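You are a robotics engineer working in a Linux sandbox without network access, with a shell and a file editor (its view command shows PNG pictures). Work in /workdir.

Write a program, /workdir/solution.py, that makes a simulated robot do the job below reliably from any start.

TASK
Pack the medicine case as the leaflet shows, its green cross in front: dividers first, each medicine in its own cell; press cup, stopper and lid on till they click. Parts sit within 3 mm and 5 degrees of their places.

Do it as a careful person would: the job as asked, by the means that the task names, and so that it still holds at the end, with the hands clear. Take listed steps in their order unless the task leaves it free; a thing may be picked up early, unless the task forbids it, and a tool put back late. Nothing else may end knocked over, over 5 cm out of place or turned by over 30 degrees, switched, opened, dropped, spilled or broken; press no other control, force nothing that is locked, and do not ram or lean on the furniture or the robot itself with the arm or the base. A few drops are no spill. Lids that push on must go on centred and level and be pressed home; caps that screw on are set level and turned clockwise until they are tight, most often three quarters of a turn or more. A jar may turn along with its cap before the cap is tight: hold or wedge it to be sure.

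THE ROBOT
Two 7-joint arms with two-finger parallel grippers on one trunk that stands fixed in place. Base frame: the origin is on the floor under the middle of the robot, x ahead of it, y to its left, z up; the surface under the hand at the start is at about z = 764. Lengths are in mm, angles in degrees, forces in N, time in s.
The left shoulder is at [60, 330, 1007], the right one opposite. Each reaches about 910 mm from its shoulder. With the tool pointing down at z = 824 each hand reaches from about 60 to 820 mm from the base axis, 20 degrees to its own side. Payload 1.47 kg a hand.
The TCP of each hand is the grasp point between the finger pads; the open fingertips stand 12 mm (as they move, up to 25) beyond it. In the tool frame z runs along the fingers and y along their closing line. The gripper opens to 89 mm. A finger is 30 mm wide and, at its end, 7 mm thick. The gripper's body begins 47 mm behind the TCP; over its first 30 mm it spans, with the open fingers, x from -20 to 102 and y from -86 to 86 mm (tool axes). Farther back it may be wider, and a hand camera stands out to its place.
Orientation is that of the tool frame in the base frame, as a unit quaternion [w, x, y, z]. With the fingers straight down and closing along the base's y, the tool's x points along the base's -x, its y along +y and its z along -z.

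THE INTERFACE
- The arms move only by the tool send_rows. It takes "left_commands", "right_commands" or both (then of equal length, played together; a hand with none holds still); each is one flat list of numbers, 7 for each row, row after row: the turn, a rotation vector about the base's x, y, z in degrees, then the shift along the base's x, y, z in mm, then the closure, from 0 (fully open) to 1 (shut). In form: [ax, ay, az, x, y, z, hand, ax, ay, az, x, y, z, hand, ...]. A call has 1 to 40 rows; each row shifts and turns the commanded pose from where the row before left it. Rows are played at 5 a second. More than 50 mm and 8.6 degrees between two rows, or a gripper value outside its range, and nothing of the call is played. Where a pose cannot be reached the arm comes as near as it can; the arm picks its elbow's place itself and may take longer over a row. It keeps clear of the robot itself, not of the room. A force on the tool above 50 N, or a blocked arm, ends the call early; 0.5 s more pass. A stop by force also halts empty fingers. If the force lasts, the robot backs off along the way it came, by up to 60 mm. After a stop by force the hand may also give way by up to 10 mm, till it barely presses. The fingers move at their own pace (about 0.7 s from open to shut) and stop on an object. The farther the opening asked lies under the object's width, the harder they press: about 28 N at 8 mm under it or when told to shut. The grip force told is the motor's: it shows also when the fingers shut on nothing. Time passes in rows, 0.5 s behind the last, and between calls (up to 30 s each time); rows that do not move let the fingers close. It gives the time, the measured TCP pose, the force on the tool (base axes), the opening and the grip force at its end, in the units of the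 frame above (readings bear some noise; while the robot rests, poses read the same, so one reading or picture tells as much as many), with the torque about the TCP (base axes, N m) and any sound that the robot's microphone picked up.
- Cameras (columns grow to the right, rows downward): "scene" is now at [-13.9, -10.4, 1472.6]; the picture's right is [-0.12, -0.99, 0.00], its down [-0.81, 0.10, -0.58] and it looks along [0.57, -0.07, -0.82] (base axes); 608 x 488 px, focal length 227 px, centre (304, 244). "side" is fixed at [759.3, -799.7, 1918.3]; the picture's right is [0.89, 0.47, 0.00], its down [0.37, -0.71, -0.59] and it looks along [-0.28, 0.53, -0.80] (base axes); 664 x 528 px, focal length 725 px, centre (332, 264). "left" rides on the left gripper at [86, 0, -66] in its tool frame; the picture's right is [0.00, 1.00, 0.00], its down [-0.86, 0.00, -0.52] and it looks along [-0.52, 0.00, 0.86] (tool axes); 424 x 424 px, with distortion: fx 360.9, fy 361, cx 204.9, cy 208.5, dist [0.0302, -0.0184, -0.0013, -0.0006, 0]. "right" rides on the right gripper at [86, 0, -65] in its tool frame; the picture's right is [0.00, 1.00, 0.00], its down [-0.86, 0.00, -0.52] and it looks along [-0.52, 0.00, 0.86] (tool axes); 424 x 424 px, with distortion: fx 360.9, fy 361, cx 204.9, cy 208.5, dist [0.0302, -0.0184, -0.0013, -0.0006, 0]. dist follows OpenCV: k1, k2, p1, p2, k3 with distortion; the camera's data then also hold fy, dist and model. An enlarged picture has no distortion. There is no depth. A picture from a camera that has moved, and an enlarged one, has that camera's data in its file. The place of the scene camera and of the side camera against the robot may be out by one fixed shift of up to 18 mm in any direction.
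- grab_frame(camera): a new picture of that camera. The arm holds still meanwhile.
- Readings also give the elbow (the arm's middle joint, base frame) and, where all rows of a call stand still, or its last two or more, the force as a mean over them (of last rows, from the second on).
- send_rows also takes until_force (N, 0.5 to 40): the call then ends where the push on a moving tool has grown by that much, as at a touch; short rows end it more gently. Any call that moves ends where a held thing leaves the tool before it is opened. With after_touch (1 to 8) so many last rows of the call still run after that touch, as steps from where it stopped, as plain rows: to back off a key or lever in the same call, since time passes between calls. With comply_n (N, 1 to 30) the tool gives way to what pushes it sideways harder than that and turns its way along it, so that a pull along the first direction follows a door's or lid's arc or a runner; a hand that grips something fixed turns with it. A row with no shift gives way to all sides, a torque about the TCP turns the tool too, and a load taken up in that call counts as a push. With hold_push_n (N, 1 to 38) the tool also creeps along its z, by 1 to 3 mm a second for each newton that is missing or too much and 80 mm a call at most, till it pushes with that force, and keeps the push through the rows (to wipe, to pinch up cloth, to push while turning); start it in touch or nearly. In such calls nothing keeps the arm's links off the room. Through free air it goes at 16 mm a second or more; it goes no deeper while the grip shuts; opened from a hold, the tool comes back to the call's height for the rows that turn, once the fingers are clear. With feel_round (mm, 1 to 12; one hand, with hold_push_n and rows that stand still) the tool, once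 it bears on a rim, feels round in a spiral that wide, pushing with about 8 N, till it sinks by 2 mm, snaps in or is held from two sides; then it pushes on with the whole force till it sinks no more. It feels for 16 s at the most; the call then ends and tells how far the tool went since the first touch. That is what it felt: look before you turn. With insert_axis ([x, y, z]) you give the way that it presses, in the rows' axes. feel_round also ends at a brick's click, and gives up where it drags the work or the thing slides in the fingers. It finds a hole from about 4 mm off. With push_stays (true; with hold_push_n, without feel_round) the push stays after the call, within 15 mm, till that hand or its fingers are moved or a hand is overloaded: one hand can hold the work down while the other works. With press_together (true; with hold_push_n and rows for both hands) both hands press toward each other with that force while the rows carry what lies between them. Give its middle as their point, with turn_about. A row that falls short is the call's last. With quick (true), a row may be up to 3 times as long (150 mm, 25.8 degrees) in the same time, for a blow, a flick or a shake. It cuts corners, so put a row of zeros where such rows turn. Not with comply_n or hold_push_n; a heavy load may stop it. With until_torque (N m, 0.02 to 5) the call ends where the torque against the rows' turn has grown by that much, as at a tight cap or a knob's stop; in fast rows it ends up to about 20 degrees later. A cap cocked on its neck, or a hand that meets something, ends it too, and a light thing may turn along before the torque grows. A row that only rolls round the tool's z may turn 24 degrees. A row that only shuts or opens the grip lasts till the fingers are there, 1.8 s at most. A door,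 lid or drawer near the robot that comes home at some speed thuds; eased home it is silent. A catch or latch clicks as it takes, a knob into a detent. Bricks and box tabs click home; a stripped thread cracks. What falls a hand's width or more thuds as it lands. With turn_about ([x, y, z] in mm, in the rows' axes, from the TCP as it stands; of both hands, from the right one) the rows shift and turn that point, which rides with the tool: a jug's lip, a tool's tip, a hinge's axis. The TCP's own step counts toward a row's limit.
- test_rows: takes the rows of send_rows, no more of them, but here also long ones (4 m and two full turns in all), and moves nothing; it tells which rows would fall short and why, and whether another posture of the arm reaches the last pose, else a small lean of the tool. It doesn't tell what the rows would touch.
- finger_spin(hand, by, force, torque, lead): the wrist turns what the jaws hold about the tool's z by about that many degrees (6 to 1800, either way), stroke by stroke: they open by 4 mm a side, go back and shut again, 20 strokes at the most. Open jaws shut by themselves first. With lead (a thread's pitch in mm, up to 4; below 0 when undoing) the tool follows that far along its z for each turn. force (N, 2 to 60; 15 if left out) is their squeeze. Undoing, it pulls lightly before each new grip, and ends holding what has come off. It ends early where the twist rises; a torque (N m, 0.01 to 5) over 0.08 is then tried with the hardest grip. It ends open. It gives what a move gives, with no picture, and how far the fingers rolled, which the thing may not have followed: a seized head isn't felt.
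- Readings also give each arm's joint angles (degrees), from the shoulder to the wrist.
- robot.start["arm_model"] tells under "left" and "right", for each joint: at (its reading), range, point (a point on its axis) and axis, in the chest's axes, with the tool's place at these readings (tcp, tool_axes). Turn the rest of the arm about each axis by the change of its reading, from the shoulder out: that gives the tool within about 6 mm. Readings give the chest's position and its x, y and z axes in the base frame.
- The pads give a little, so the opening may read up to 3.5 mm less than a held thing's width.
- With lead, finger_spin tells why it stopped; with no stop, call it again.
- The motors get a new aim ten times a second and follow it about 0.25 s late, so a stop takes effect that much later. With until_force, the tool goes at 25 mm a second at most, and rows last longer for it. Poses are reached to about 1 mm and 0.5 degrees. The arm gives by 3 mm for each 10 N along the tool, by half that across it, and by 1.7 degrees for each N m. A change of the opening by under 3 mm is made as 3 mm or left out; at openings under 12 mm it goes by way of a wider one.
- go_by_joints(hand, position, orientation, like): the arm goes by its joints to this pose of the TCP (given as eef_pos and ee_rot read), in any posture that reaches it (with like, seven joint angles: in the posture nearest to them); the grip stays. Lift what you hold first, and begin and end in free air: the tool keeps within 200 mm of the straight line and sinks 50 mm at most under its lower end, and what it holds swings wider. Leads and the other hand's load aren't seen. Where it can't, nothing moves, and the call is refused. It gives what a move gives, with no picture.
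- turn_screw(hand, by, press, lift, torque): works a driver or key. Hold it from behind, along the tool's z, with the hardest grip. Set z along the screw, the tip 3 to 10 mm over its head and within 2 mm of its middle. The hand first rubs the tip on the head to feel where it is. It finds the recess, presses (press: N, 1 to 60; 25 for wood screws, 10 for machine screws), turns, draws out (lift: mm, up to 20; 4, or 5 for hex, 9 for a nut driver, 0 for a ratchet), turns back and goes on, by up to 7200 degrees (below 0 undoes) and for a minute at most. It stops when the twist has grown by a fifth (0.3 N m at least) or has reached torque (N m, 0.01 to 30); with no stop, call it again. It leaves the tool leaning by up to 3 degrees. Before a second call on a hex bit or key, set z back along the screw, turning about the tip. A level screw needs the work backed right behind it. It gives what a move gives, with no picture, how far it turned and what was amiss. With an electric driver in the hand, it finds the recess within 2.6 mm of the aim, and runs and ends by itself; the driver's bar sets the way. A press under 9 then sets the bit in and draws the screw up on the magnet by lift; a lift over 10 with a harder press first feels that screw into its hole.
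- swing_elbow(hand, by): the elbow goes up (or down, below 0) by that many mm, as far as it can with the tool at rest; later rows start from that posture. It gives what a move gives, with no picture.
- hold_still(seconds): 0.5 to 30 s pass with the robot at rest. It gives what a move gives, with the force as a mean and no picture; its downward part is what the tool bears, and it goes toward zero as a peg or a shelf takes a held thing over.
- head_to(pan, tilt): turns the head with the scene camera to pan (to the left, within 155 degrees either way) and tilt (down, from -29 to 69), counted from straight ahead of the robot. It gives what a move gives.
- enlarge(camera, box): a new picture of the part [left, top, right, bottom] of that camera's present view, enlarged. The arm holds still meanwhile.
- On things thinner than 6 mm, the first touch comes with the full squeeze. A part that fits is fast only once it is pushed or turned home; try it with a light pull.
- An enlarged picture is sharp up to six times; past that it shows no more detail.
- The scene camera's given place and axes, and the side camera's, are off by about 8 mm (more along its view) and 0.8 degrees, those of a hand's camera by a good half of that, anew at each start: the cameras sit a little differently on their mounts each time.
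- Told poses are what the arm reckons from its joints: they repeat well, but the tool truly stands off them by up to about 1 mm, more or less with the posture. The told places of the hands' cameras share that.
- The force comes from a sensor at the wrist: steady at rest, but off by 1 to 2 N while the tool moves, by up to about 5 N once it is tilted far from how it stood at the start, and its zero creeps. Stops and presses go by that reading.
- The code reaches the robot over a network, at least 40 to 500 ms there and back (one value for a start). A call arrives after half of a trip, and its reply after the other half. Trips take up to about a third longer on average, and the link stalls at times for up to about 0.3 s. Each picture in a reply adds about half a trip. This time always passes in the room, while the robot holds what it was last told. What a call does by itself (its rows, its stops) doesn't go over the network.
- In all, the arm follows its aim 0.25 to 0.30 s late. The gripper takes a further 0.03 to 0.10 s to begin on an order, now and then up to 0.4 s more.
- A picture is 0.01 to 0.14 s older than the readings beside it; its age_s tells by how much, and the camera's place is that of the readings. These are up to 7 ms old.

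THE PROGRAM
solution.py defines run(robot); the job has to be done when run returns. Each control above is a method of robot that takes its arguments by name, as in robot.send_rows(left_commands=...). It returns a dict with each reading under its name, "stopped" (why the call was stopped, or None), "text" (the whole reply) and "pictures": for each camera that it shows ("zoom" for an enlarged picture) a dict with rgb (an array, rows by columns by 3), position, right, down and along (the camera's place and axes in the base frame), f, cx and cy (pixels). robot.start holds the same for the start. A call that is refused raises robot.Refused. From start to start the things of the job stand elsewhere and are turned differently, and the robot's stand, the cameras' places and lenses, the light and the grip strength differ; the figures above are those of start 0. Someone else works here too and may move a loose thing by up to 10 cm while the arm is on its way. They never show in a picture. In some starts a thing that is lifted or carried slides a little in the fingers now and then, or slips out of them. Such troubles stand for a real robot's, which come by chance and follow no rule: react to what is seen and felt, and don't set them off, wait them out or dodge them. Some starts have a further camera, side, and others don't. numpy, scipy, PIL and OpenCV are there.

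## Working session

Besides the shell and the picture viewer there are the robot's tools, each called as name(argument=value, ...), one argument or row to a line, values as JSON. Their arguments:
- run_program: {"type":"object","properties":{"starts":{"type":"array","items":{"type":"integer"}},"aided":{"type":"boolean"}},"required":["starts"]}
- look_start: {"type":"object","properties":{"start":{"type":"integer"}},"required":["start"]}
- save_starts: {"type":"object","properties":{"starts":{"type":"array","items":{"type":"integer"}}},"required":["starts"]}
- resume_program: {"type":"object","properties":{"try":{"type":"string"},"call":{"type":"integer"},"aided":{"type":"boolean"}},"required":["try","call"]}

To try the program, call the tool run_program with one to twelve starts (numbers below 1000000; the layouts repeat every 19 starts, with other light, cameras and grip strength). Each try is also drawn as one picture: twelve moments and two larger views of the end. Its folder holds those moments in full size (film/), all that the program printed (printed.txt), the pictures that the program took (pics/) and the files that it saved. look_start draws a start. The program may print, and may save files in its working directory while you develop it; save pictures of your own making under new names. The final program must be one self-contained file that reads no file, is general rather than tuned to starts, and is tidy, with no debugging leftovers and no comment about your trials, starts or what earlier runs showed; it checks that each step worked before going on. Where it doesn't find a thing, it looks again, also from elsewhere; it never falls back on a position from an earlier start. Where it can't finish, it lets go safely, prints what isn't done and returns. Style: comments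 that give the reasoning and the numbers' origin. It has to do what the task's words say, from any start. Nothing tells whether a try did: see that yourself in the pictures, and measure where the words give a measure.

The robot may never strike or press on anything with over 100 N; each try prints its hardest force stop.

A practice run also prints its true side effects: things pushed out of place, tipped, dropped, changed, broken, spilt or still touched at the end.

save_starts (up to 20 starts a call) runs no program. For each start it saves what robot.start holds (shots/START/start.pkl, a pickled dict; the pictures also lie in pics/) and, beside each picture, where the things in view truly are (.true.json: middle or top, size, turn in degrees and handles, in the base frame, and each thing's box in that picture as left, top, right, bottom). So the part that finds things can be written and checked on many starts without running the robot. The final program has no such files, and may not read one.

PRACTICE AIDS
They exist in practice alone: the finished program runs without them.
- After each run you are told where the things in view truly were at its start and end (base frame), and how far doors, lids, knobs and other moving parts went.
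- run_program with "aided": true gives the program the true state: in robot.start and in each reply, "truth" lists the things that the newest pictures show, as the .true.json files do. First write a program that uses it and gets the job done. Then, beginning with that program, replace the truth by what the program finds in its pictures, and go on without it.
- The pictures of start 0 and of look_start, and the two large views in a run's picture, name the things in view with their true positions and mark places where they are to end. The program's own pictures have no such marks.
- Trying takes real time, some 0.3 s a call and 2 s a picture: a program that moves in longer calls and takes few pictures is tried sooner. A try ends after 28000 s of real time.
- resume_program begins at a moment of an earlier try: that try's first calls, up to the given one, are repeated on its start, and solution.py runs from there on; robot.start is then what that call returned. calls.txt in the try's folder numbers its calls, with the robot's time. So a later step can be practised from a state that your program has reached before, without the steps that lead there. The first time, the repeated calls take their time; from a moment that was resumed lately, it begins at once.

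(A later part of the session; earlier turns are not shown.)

```bash
cd /workdir && cat src/f_find.py
```

```text
# ---------------------------------------------------------------------------- finding parts

class Patch:
    """The piece of a view round a point, coarsely sampled, as evidence for or against a part."""

    def __init__(self, view, part, near, reach, others):
        self.view, self.marker, self.near = view, part.marker, near
        self.grain = max(part.marker.radius / 40, 1.25)         # mm a pixel
        self.margin = math.ceil(reach / self.grain)
        self.inner = math.ceil((1.2 * part.marker.radius + 5) / self.grain)
        self.step, self.origin = self.grain * view.pixels_per_mm(near), view.project(near)
        steps = np.arange(-self.inner - self.margin, self.inner + self.margin + 1) * self.step
        pixels = self.origin + np.dstack(np.meshgrid(steps, steps))
        depth = view.f / view.pixels_per_mm(near)
        coarse = pixels[::2, ::2]
        points = apply(view.pose, np.dstack([(coarse - view.centre) / view.f,
                                             np.ones(coarse.shape[:2])]).reshape(-1, 3) * depth)
        behind = hidden(view.eye, points, list(others) + view.grippers, -1).reshape(coarse.shape[:2])
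        behind = behind.repeat(2, 0).repeat(2, 1)[:len(steps), :len(steps)]
        # Where another teal part shows, in front or behind, the colour tells nothing.
        alike = [thing for thing in others if thing[0].solids[0].colour == part.colour == "teal"]
        self.seen = (view.contains(pixels) & ~behind) * (1 - sample(np.float32(view.silhouette(alike)), pixels))
        self.colour = sample(view.mask(part.colour), pixels) * self.seen
        self.own = np.maximum(self.colour, part.label * sample(view.mask("white"), pixels) * self.seen)

    def contrast(self, R, shifts):
        """For the marker turned by R and shifted from `near`: colour inside less colour round it.

        Returned with the share of the marker that is in sight, as the weight of this view.
        """
        inside = np.zeros((2 * self.inner + 1,) * 2, np.uint8)
        paint(inside, lambda p: (self.view.project(p) - self.origin) / self.step + self.inner,
              self.marker, pose(self.near - R @ self.marker.middle, R))
        ring = cv2.dilate(inside, np.ones((3, 3), np.uint8), iterations=round(4 / self.grain)) - inside
        at = np.rint((self.view.project(self.near + shifts) - self.origin) / self.step).astype(int)
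        u, v = np.clip(at + self.margin, 0, 2 * self.margin).T

        def mean(image, where):
            return cv2.matchTemplate(image, where / np.float32(max(where.sum(), 1)), cv2.TM_CCORR)[v, u]

        # White counts as a label only beside enough of the part's own colour.
        own = np.minimum(mean(self.own, inside), 2.5 * mean(self.colour, inside))
        seen = mean(self.seen, inside)
        return own - mean(self.colour, ring) * seen, seen


def contrast(patches, R, shifts):
    colour, seen = np.array([patch.contrast(R, shifts) for patch in patches]).sum(0)
    return colour / (seen + 0.1 + 0.03 * len(patches)), seen


def rest_turns(part, closely):
    """The turns in which a part may be found: standing, lying, and from close by also leaning."""
    def about_z(rests, step, whole=360):
        return [turn(Z, yaw) @ R for R in rests for yaw in range(0, whole, step)]

    def leaning(*angles):
        return [turn(axis, angle) for axis in (X, Y, -X, -Y) for angle in angles] * closely

    level = [np.eye(3)]
    if part.kind == "lid":
        return about_z(level + leaning(11, 24) * part.fell, 6, 180)
    if part.kind == "divider":
        fallen = [turn(X, pitch) @ turn(Y, roll) for pitch in (-24, -11, 0, 11, 24)
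                  for roll in (-66, -44, -22, 0, 22, 44, 66, 90)]
        return about_z(level + [turn(Y, 90)] + fallen * closely, 6, 180)
    if part.kind == "carton":
        return about_z(level + [turn(X, 90), turn(Y, 90)] + leaning(18, *[40, 65] * part.fell), 18, 180)
    tilts = [90] + [15, 30, 50, 70, 110] * closely + [135, 160] * (closely and part.fell)
    return level + [turn(X, 180)] * part.fell + about_z([turn(X, tilt) for tilt in tilts], 30)


Sighting = collections.namedtuple("Sighting", "pose edges colour seen")


def judge(part, T, views, others):
    """How well the pictures bear out this pose.

    `edges` is the mean edge strength, `colour` the contrast (both about 0.7 where the part truly
    is, under 0.4 elsewhere), and `seen` the share of the part in sight, summed over the views.
    """
    worth = [t.nearest_edges(0.4)[1] for t in (Traces(v, part.shape, T, others, 1) for v in views)
             if t.count > 5]
    middle = apply(T, part.marker.middle)
    patches = [Patch(v, part, middle, 1, others) for v in views if v.contains(v.project(middle), -99)]
    if not worth or not patches:
        return Sighting(T, 0.0, 0.0, 0.0)
    colour, seen = contrast(patches, T[:3, :3], np.zeros((1, 3)))
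    return Sighting(T, float(np.concatenate(worth).mean()), float(colour[0]), float(seen[0]))


def merit(sighting):
    return sighting.edges + 0.7 * sighting.colour


def convincing(sighting):
    return sighting.edges > 0.44 and merit(sighting) > 0.73


def guesses(part, near, views, others, levels, closely):
    """Poses near a point that match the colour's outline, best first, each with its contrast."""
    views = [view for view in views if view.contains(view.project(near), -15)]
    reach = 10 + 0.3 * part.marker.radius
    patches = [Patch(view, part, near, 1.3 * reach + 8 + 0.6 * np.ptp(levels), others) for view in views]
    steps = np.arange(-reach, reach + 1, 2.5)
    grid = np.array(list(itertools.product(steps, steps, levels)))
    found = []
    for R in rest_turns(part, closely) if views else []:
        middle = R @ part.marker.middle
        shifts = grid + Z * (middle[2] - (part.shape.points @ R[2]).min() - near[2])
        scores = contrast(patches, R, shifts)[0] - 0.001 * (grid[:, 2] - min(levels))    # things fall
        plain = np.abs(R[2]).max() > 0.999      # standing or lying flat is likelier than leaning
        found.append((scores.max() + 0.08 * plain, pose(near + shifts[scores.argmax()] - middle, R)))
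    return sorted(found, key=lambda item: -item[0])


def blobs(part, view, known, level):
    """Where things of the part's colour and about its size are, outside the known things."""
    mask = (view.mask(part.colour) > 0.5) & (view.silhouette(list(known) + view.grippers) == 0)
    mask = cv2.morphologyEx(mask.astype(np.uint8), cv2.MORPH_OPEN, np.ones((2, 2), np.uint8))
    mask = cv2.morphologyEx(mask, cv2.MORPH_CLOSE, np.ones((3, 3), np.uint8))
    _, _, stats, centres = cv2.connectedComponentsWithStats(mask)
    points = view.on_level(centres[1:], level)
    sizes = np.sort(np.ptp(part.marker.points, axis=0))
    return [p for p, area in zip(points, stats[1:, cv2.CC_STAT_AREA])
            if 0.3 * sizes[0] * sizes[1] < area / view.pixels_per_mm(p) ** 2 < 2.5 * sizes[1] * sizes[2]]


def tilt(T):
    return angle_between(T[:3, 2], Z)


def turn_between(part, A, B):
    """The angle between two poses of a part, leaving out what its symmetry hides."""
    if part.kind == "round":
        return angle_between(A[:3, 2], B[:3, 2])
    return min(np.linalg.norm(turn_vector(A[:3, :3] @ turn(Z, yaw) @ B[:3, :3].T)) for yaw in (0, 180))


def gap_between(part, A, B):
    return np.linalg.norm(apply(A, part.shape.middle) - apply(B, part.shape.middle))


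def best_fit(part, starts, views, others):
    """Fits the first few starts that differ, and returns the best Sighting.

    A part that seems to stand nearly straight is also fitted standing quite straight, and that
    likelier pose is preferred: on squat white parts a wrong tilt can fit almost as well.
    """
    tried, found = [], []
    yaw = {"round": 0, "carton": 9}.get(part.kind, 4)
    for T in starts:
        if len(tried) < 5 + 4 * part.fell and all(turn_between(part, T, t) > 12 or gap_between(part, T, t) > 5
                                  for t in tried):
            tried.append(T)
            lean = 2 if part.kind in ("divider", "lid") and tilt(T) < 5 else 9
            T = fit(part.shape, T, views, free(3, 3, lean, yaw if tilt(T) < 10 else 9), others)[0]
            found.append(judge(part, T, views, others))
    best = max(found, key=merit)
    for T in [s.pose for s in found if tilt(s.pose) < 16]:
        T = moved(part.shape, T, np.r_[0, 0, 0, unit(np.cross(T[:3, 2], Z)) * tilt(T)])
        straight = judge(part, fit(part.shape, T, views, free(3, 3, 0, yaw / 2), others)[0], views, others)
        if merit(straight) > merit(best) - 0.035 * (tilt(best.pose) > 0.01):
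            best = straight
    return best


def right_way_up(part, T, views, others):
    """T, or T turned over. The outline hardly tells: it takes slots, a mouth or a printed sign.

    One look may mislead, so the evidence is added to that of the earlier looks.
    """
    def evidence(T):
        traces = [Traces(view, part.shape, T, others, 1) for view in views]
        # Summed, not averaged: a pose that accounts for one more edge is the better one.
        total = sum((t.nearest_edges(0.4)[1] - 0.35).sum() for t in traces if t.count > 5) / 200
        if part.sign:
            sense, points = part.sign
            twins = apply(T, [points, points * [1, 1, -1] + 2 * part.shape.middle * Z])
            leads = []
            for view in views:
                red, _, blue = np.log(sample(view.rgb + 9, view.project(twins)) / view.camera.white).T
                behind = hidden(view.eye, np.vstack(twins), [(part.shape, T), *others, *view.grippers], 0)
                in_sight = (view.contains(view.project(twins)) & ~behind.reshape(2, -1)).all(0)
                leads += list(np.clip(sense * (red - blue), 0, 0.5)[in_sight] @ [1, -1])
            total += 4 * sum(leads) / (len(leads) + 9)
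        kept = T[:3, 2] @ part.pose[:3, 2] > 0.7
        return total + judge(part, T, views, others).colour + part.sure * kept

    over = moved(part.shape, T, np.r_[0, 0, 0, 180 * T[:3, 0]])
    poses = [T, fit(part.shape, over, views, free(1.5, 1.5, 1, 0), others)[0]]
    scores = [evidence(T) for T in poses]
    part.sure = np.ptp(scores)
    return poses[np.argmax(scores)]


def impossible(part, T, others, case):
    """Whether the part at T would be in the table or in something else: then that is what was seen."""
    points = apply(T, part.shape.surface)

    def inside(depth, colour=None):
        return np.mean(np.any([solid.distance(apply(inverse(at), points)) < -depth for shape, at in others
                               for solid in shape.solids if colour in (None, solid.colour)] or [[0]], axis=0))

    return (BEDROCK.distance(apply(inverse(case), points)).min() < 0
            or inside(4) > 0.15 or inside(-2.5, part.colour) > 0.6)
```

```bash
cd /workdir && cat src/g_cell.py
```

```text
# ----------------------------------------------------------------- getting about and looking

TABLE = 764.0               # as the task tells; only the first look for the case counts on it
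CLEAR = 15.0                # what free travel keeps from everything
LINK_RADIUS = 58.0

# Other people's things stand round the work: the hands keep out of there (base frame).
CLUTTER = Shape(box(3000, (680, 1500), (0, 1100)), box(3000, (-1500, -680), (0, 1100)),
                box((930, 1500), 3000, (0, 1100)))

# Spots to look down on, in the case's frame: first the board, and farther out if a part is missing.
SURVEY = [(30, 270), (130, 60), (-30, -200), (170, -220), (170, -410), (-30, -420)]
WIDER = [(0, 0), (-140, -100), (-140, -330), (290, -300), (70, -540), (-120, 250), (200, 330), (40, 480)]


def case_in(view, level, starts=()):
    """The case's pose in one view, and how well it fits: a pale oblong with dark wood round it."""
    grain, yaws = 3.0, range(-90, 90, 6)
    xs, ys = np.meshgrid(np.arange(250, 900, grain), np.arange(-450, 450, grain), indexing="ij")
    pixels = view.project(np.dstack([xs, ys, np.full(xs.shape, level + RIM)]))
    pale = sample(view.rgb.min(2), pixels) * view.contains(pixels)
    offsets, scores, starts = np.dstack(np.mgrid[-48:49, -48:49]) * grain, [], list(starts)
    for yaw in yaws:
        beyond = (np.abs(offsets @ turn(Z, yaw)[:2, :2]) - CASE.points.max(0)[:2]).max(2)
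        inside, ring = beyond < 0, (beyond > 6) & (beyond < 30)
        scores.append(cv2.filter2D(pale, -1, np.float32(inside / inside.sum() - ring / ring.sum())))
    scores = np.array(scores)
    for _ in range(3):      # the leaflet and the robot's shoulders are pale as well
        k, i, j = np.unravel_index(scores.argmax(), scores.shape)
        scores[:, np.hypot(xs - xs[i, j], ys - ys[i, j]) < 90] = 0
        starts += [pose([xs[i, j], ys[i, j], level], turn(Z, yaws[k] + more)) for more in (-4, 4)]
    rough = [fit(CASE, T, [view], free(14, 14, 1, 5))[0] for T in starts]
    return max((fit(CASE, T, [view], free(2, 3, 1, 1)) for T in rough), key=lambda item: item[1])


class Workcell:
    """What is known of the scene, and the means to move about in it and to look at it."""

    def __init__(self, robot):
        self.link = Link(robot)
        self.arms = [Arm(self.link, "left"), Arm(self.link, "right")]
        self.parts = leaflet_steps()
        self.case = None        # its pose, with x pointing away from the robot
        self.front = None       # half a turn if the green cross is on its far wall, else none
        self.furniture = []
        # What an arm can never count on getting out of its way.
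        self.fences = {arm: [(CLUTTER, np.eye(4)), other.body(other.posture(self.parked(other)))]
                       for arm, other in (self.arms, self.arms[::-1])}

    @property
    def table(self):
        return self.case[2, 3] - BOARD_STEP

    def other(self, arm):
        return self.arms[arm is self.arms[0]]

    def arms_by_distance(self, point):
        return sorted(self.arms, key=lambda arm: np.linalg.norm(arm.shoulder - point))

    def things(self, *without):
        """All that is known to stand on the table."""
        without += tuple(arm.held for arm in self.arms)
        return ([(CASE, self.case)] + self.furniture
                + [part.thing for part in self.parts if part.pose is not None and part not in without])

    def obstacles(self, *without):
        return [(GROUND, self.case), (CLUTTER, np.eye(4))] + self.things(*without)

    # ---- travel

    def room(self, arm, T, joints, obstacles, opening=None, enough=CLEAR):
        """How near the arm at T comes to the obstacles; with its load, unless `opening` is given."""
        points = gripper(round(opening or arm.opening))[2]
        if arm.held and not opening:
            points = np.vstack([points, apply(arm.in_hand, arm.held.shape.surface)])
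        bones = arm.bones(joints)[1:4]
        along = np.vstack([np.linspace(a, b, n) for a, b, n in zip(bones, bones[1:], (9, 3))])
        enough = clearance(along, obstacles, enough + LINK_RADIUS) - LINK_RADIUS
        return clearance(apply(T, points), obstacles, enough)

    def is_clear(self, arm, way, ends, obstacles):
        """Whether there is room at each (pose, joints) of a way. Close to the way's `ends`, each
        a point with the room that the arm has there, it can't be much more than that."""
        def needed(T):
            return min(CLEAR, *(room - 1.5 + 0.06 * np.linalg.norm(T[:3, 3] - end) for end, room in ends))

        return all(self.room(arm, T, joints, obstacles) >= needed(T) for T, joints in way)

    def follow(self, arm, keys, obstacles):
        """Goes through the key poses, evenly in the joints, if that way is clear; else False."""
        postures = [arm.posture(T, margin=0) for T in keys]
        if postures[0] is None:
            postures[0] = arm.reading("joint angles")
        if any(joints is None for joints in postures):
            return False
        ends = [(keys[k][:3, 3], self.room(arm, keys[k], postures[k], obstacles)) for k in (0, -1)]
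        legs = [arm.way(*leg) for leg in zip(postures, postures[1:], keys[1:])]
        if not self.is_clear(arm, sum(legs, []), ends, obstacles):
            return False
        for leg, end, T in zip(legs, postures[1:], keys[1:]):
            # Under rows the arm picks its own elbow, and on a long way winds itself up. So it goes
            # by its joints, in hops short enough to leave the robot no cause for a detour.
            way, change = arm.way(arm.reading("joint angles"), end, T), end - arm.reading("joint angles")
            if np.abs(change).max() > 20 and self.is_clear(arm, way, ends, obstacles):
                for hop in np.array_split(range(len(way)), int(np.abs(change[:6]).max() / 40) + 1):
                    if not arm.go_by_joints(*way[hop[-1]]):
                        arm.move(*[way[k][0] for k in hop])
            else:
                arm.move(*[T for T, _ in leg])
        return True

    def routes(self, arm, goal):
        """Ways to the goal, as key poses: straight, then ever higher, then by the arm's own side."""
        def raised(T, height):
            T = shifted(T, Z * max(height - T[2, 3], 0))
            inward = unit((arm.shoulder - T[:3, 3]) * [1, 1, 0])
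            return shifted(T, inward * 1.3 * max(arm.stretch(T) - LONGEST_REACH, 0))

        yield [arm.aim, goal]
        heights = self.case[2, 3] + np.array([105, 130, 155, 180, 205, 240, 310])
        for height in heights[0 if arm.held else 2:]:
            if height > min(arm.aim[2, 3], goal[2, 3]):
                yield [arm.aim, raised(arm.aim, height), raised(goal, height), goal]
        for height in heights[-3:]:
            hub = pose([380, arm.side * 280, height], pointing_down(0))
            yield [arm.aim, raised(arm.aim, height), hub, raised(goal, height), goal]

    def travel(self, arm, goal, may_park=True):
        """Takes the arm to the goal through free air; parks the other arm if that is in the way."""
        other = self.other(arm)
        obstacles = self.obstacles() + [other.body()]
        joints = arm.posture(goal, margin=0)
        if joints is not None and self.room(arm, goal, joints, [other.body()]) >= CLEAR:
            if any(self.follow(arm, keys, obstacles) for keys in self.routes(arm, goal)):
                return
        if not may_park or np.allclose(other.aim, self.parked(other), atol=1):
            raise Trouble(f"there is no clear way for the {arm.name} arm")
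        self.travel(other, self.parked(other), may_park=False)
        self.travel(arm, goal, may_park=False)

    @staticmethod
    def parked(arm):
        """High at the arm's own side, out of the head camera's view and the other arm's way."""
        return pose([330, arm.side * 470, 1090], pointing_down(arm.side * 20))

    # ---- pictures

    def picture(self, arm, zoom=1.0):
        """The middle of the hand camera's view; an enlarged picture comes without distortion."""
        edge = round(212 * (1 - 1 / max(zoom, 1)))
        reply = self.link.call("enlarge", camera=arm.name, box=[edge, edge, 424 - edge, 424 - edge])
        grippers = [(gripper(round(a.opening))[a is not arm], a.pose) for a in self.arms]
        return View(reply["pictures"]["zoom"], arm.camera, grippers)

    def face(self, arm, points, distance, slant, cost=lambda sight: 0, screens=(), may_park=True):
        """Turns the arm's camera on the points from about `slant` degrees off the vertical.

        Of the poses in reach it takes the one that needs little motion, has few of the points
        behind the `screens`, and has a low `cost` for its line of sight.
        """
        middle, options = (points.min(0) + points.max(0)) / 2, []
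        obstacles = self.obstacles() + [self.other(arm).body()] * (not may_park)
        for yaw, lean in itertools.product(range(0, 360, 15), range(-24, 70, 11)):
            R = pointing_down(yaw, lean)
            sight = R @ CAMERA_ALONG
            T = pose(middle - sight * distance - R @ CAMERA_AT, R)
            if arm.stretch(T) < LONGEST_REACH:
                step = difference(T, arm.aim)
                options.append((((angle_between(sight, -Z) - slant) / 18) ** 2 + cost(sight)
                                + np.linalg.norm(step[:3]) / 500 + np.linalg.norm(step[3:]) / 200
                                + 4 * hidden(middle - sight * distance, points, screens, 0).mean(), T))
        tries = 0
        for _, T in sorted(options, key=lambda item: item[0]):
            joints = arm.posture(T)
            if joints is not None and self.room(arm, T, joints, obstacles, enough=30) >= 30:
                try:
                    return self.travel(arm, T, may_park)
                except Trouble:
                    tries += 1
                    if tries == 4:
                        break
        raise Trouble(f"the {arm.name} camera has no place to look from")

    def look_down_on(self, spot):
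        """A wide view of a spot on the table, by the nearer hand."""
        point = np.r_[spot[:2], self.case[2, 3]]
        arm = self.arms_by_distance(point)[0]
        self.open_wide(arm)
        self.face(arm, point[None], 400, 10)
        return self.picture(arm)

    # ---- learning the scene

    def get_ready(self):
        """Parks the arms, finds the case and the leaflet, and calibrates the hand cameras."""
        for arm in self.arms:
            arm.open_to(FULL_OPENING)
            arm.move(pose(self.parked(arm)[:3, 3], arm.aim[:3, :3]))
            arm.go_by_joints(self.parked(arm), arm.posture(self.parked(arm)))
        head = self.find_case()
        self.find_leaflet(head)
        views, poses = zip(*[look for arm in self.arms for look in self.look_at_case(arm)])
        seen_by_head, self.case = self.case, calibrate(CASE, views, poses)
        for arm in self.arms:
            arm.aim = arm.camera.offset @ arm.aim
        head.camera.offset = self.case @ inverse(seen_by_head)
        self.find_leaflet(head)
        self.front = max((pose(R=turn(Z, yaw)) for yaw in (0, 180)), key=lambda front: max(
            sample(v.mask("green"), v.project(apply(self.case @ front, CROSS))[None]).mean() for v in views))

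    def find_case(self):
        """Finds the case roughly, with the head camera, and returns that view."""
        for pan, box_ in ((0, [130, 120, 480, 400]), (20, [100, 90, 510, 420]), (-20, [100, 90, 510, 420])):
            self.link.call("head_to", pan=pan, tilt=50)
            view = View(self.link.call("enlarge", camera="scene", box=box_)["pictures"]["zoom"],
                        Camera("scene"))
            T, edges = case_in(view, TABLE + BOARD_STEP)
            if edges > 0.45:
                self.case = pose(T[:3, 3], turn(Z, heading(T[:3, 0])))
                view.camera.white, view.masks = self.white_in([view], [T]), {}
                return view
        raise Trouble("the case was not found")

    @staticmethod
    def white_in(views, poses):
        """The colour of the empty case's floor."""
        floor = Shape(box(60, 150, (4, 5)))
        return np.median(np.vstack([view.rgb[view.silhouette([(floor, T)]) > 0]
                                    for view, T in zip(views, poses)]), axis=0)

    def find_leaflet(self, view):
        """The leaflet's stand is the one tall thing near the parts; it faces the robot from behind."""
        starts = [pose(self.case[:3, 3] + [x, y, -BOARD_STEP])
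                  for x in (330, 370, 410) for y in range(-90, 100, 45)]
        fits = [fit(LEAFLET, T, [view], free(24, 0, 0, 7)) for T in starts]
        T = max(fits, key=lambda item: item[1])[0]
        self.furniture = [(LEAFLET, fit(LEAFLET, T, [view], free(4, 2, 0.5, 2))[0])]

    def look_at_case(self, arm):
        """Views of the empty case from all round, each with the case's pose as it shows there."""
        middle = apply(self.case, Z * 15)
        ahead, views, poses = heading(middle - arm.shoulder), [], []
        for yaw, lean in ((140, 0), (75, 10), (0, 50), (0, 20), (-75, 15), (-140, 5)):
            for more in (0, 10, -10, 20, -20):
                R = pointing_down(ahead + arm.side * yaw, lean + more)
                T = pose(middle - R @ (CAMERA_ALONG * 300 + CAMERA_AT), R)
                joints = arm.posture(T)
                if joints is not None and self.room(arm, T, joints, self.obstacles(), enough=50) >= 50:
                    self.travel(arm, T)
                    view = self.picture(arm, 1.2 if views else 1)
                    T, edges = case_in(view, TABLE + BOARD_STEP, poses + [self.case])
                    self.note("calib", None, T[:3, 3], round(edges * 100))
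                    if edges > 0.66:
                        views.append(view)
                        poses.append(T)
                        middle = apply(T, Z * 15)
                    break
        if len(views) < 3:
            raise Trouble(f"the {arm.name} camera could not be calibrated")
        arm.camera.white = self.white_in(views, poses)
        self.travel(arm, self.parked(arm))
        return zip(views, poses)

    def follow_case(self, views, more=()):
        """The case has some 3 mm of play, which is also how thick its walls are: try all round."""
        others = self.things()[1:] + list(more)
        fits = [fit(CASE, shifted(self.case, by), views, free(2.5, 0.7, 0, 0.6), others)
                for by in (0 * X, 3 * X, -3 * X, 3 * Y, -3 * Y)]
        T, edges = max(fits, key=lambda item: item[1])
        if edges > 0.6:
            for part in self.parts:     # what is in it has come along
                if part.packed and part.pose is not None:
                    part.pose = T @ inverse(self.case) @ part.pose
            self.case = T
            for view in views:      # so that all is measured against the case, whichever arm looks
                seen, edges = fit(CASE, T, [view], free(1.5, 1, 0, 0.3), others, search=False)
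                if edges > 0.6:
                    view.error = T @ inverse(seen) @ view.error

    # ---- finding the parts

    def in_case(self, point):
        return (np.abs(apply(inverse(self.case), point)[:2]) < CASE.points.max(0)[:2] + 14).all()

    def levels(self, part, point):
        """The heights at which the part may rest there: on the table, the board, or other things."""
        heights = [-BOARD_STEP, -BOARD_STEP / 2, 0]
        if part.fell or self.in_case(point):
            heights += [FLOOR, RACK, 20, 29, 38, 48, 58, 68]
        return self.case[2, 3] + np.array(heights)

    def take_stock(self, views, wanted=None):
        """Looks for the loose parts in these views: the missing ones, and any that has been moved.

        Known things are blanked out, so the order runs from the plainest to those that a piece of
        another part could pass for. For the `wanted` part, a faint likeness is worth a closer look.
        """
        loose = [p for p in self.parts if not p.packed and all(p is not a.held for a in self.arms)]
        for part in sorted(loose, key=lambda p: (p.colour == "white", -p.shape.radius)):
            others, least, reach = self.things(part), 0.52 if part is wanted else 0.68, np.inf
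            if part.pose is not None:
                old = judge(part, part.pose, views, others)
                if merit(old) < 0.6 and old.seen > 0.5:
                    old = best_fit(part, [part.pose], views, others)
                if old.seen > 0.9 and old.colour < 0.15 and old.edges < 0.35:
                    part.pose = None
                else:
                    least, reach = max(1.0, merit(old) + 0.1), 130      # things get moved by 100 mm
            known = [t for t in self.things() if t[0] is not CASE or part.colour == "white"]
            spots, found = list(part.ruled_out), []
            for view in views:
                for near in blobs(part, view, known, self.case[2, 3] + 0.8 * part.marker.middle[2]):
                    if (all(np.linalg.norm((near - spot)[:2]) > 20 for spot in spots)
                            and (part.pose is None or np.linalg.norm(near - part.last_seen) < reach)
                            and CLUTTER.distance(near) > 0 and near[0] > 150):
                        spots.append(near)
                        found += guesses(part, near, views, others, self.levels(part, near), False)[:1]
            starts = [T for score, T in sorted(found, key=lambda item: -item[0]) if score > 0.33]
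            sightings = [best_fit(part, [T], views, others) for T in starts[:4] + part.hunches]
            # What only one view shows is less sure: pale patches pass for the white parts.
            best = max((s for s in sightings if not impossible(part, s.pose, others, self.case)),
                       key=lambda s: merit(s) + 0.1 * min(s.seen, 2), default=None)
            if best and merit(best) > least:
                self.note("stock", part, best)
                part.pose, part.last_seen = best.pose, apply(best.pose, part.shape.middle)
                part.sure = 9 if tilt(best.pose) < 30 and not part.fell else 0    # nobody stands it on its head
            part.hunches = []

    def survey(self):
        """Finds the parts. A divider can't stand by itself: where one does, there is a rack."""
        views = [self.look_down_on(apply(self.case, [*spot, 0])) for spot in SURVEY]
        self.take_stock(views)
        for part in self.parts:
            if part.rack and part.pose is not None and tilt(part.pose) < 10:
                T = pose([*part.pose[:2, 3], self.case[2, 3]], turn(Z, heading(part.pose[:3, 0])))
                part.pose = fit(part.shape, T, views, free(4, 0, 0, 2), [(part.rack, T)])[0]
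                self.furniture.append((part.rack, part.pose))

    def search(self, part):
        """Looks for a missing part, from where it was last seen outward."""
        last = self.case[:3, 3] if part.last_seen is None else part.last_seen
        spots = [last] + [apply(self.case, [*spot, 0]) for spot in SURVEY + WIDER]
        views = []
        for spot in sorted(spots, key=lambda spot: np.linalg.norm((spot - last)[:2])):
            try:
                views.append(self.look_down_on(spot))
            except Trouble:
                continue
            self.take_stock(views[-3:], part)
            if part.pose is not None:
                return
        part.ruled_out = []
        raise Trouble(f"the {part.name} was not found")

    def look_round(self, points, distance, count, screens, cost=lambda sight: 0, zoom=1.0):
        """Views of the points from `count` different sides, by the nearer hand."""
        arm, views = self.arms_by_distance(points.mean(0))[0], []

        def costs(sight):
            return cost(sight) + sum(max(0, 50 - angle_between(sight, v.pose[:3, 2])) for v in views) / 10

        self.open_wide(arm)
        for _ in range(count):
            self.face(arm, points, distance, 33, costs, screens)
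            views.append(self.picture(arm, zoom))
        return views

    def measure(self, part):
        """Measures a part from close by; False if it isn't where it was thought to be.

        Two sides are enough, unless it is in doubt which way up the part is.
        """
        def edge_on(sight):
            return (part.kind == "divider") * 6 * max(0, 0.35 - abs(sight @ part.pose[:3, 0]))

        near = apply(part.pose, part.marker.middle)
        views = self.look_round(apply(part.pose, part.shape.surface[::7]), 200 + 1.1 * part.shape.radius,
                                2 if part.sure > 0.2 else 4, self.things(part), edge_on)
        if self.in_case(near):
            self.follow_case(views)
        others = self.things(part)
        best = best_fit(part, [part.pose], views, others)
        if merit(best) < 1.0 or tilt(best.pose) > 0.01:
            starts = guesses(part, near, views, others, self.levels(part, near), True)
            best = best_fit(part, [best.pose] + [T for _, T in starts], views, others)
        there = (convincing(best) and not impossible(part, best.pose, others, self.case)
                 and sum(judge(part, best.pose, [v], others).edges > 0.3 for v in views) >= 2)
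        self.note("measure", part, best, there)
        if there:
            part.pose = right_way_up(part, best.pose, views, others)
            part.last_seen, part.ruled_out = apply(part.pose, part.shape.middle), []
            if tilt(part.pose) != tilt(best.pose): self.note("flipped", part, tilt(part.pose), round(part.sure, 2))
        else:
            part.pose = None
            part.ruled_out.append(near)
        self.take_stock(views)
        return there

    def open_wide(self, arm):
        """Opens the empty fingers out of the camera's view, higher up if there is no room here."""
        for rise in (0, 30, 60) * (arm.asked < FULL_OPENING - 1):
            T = shifted(arm.aim, Z * rise)
            joints = arm.posture(T, margin=0)
            if joints is not None and self.room(arm, T, joints, self.obstacles(), FULL_OPENING) > 8:
                if rise:
                    arm.move(T)
                return arm.open_to(FULL_OPENING)

    def locate(self, part):
        for _ in range(6):
            if part.pose is None:
                self.search(part)
            if self.measure(part):
                return
        raise Trouble(f"the {part.name} could not be measured")

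    def note(self, *what):
        pass
```

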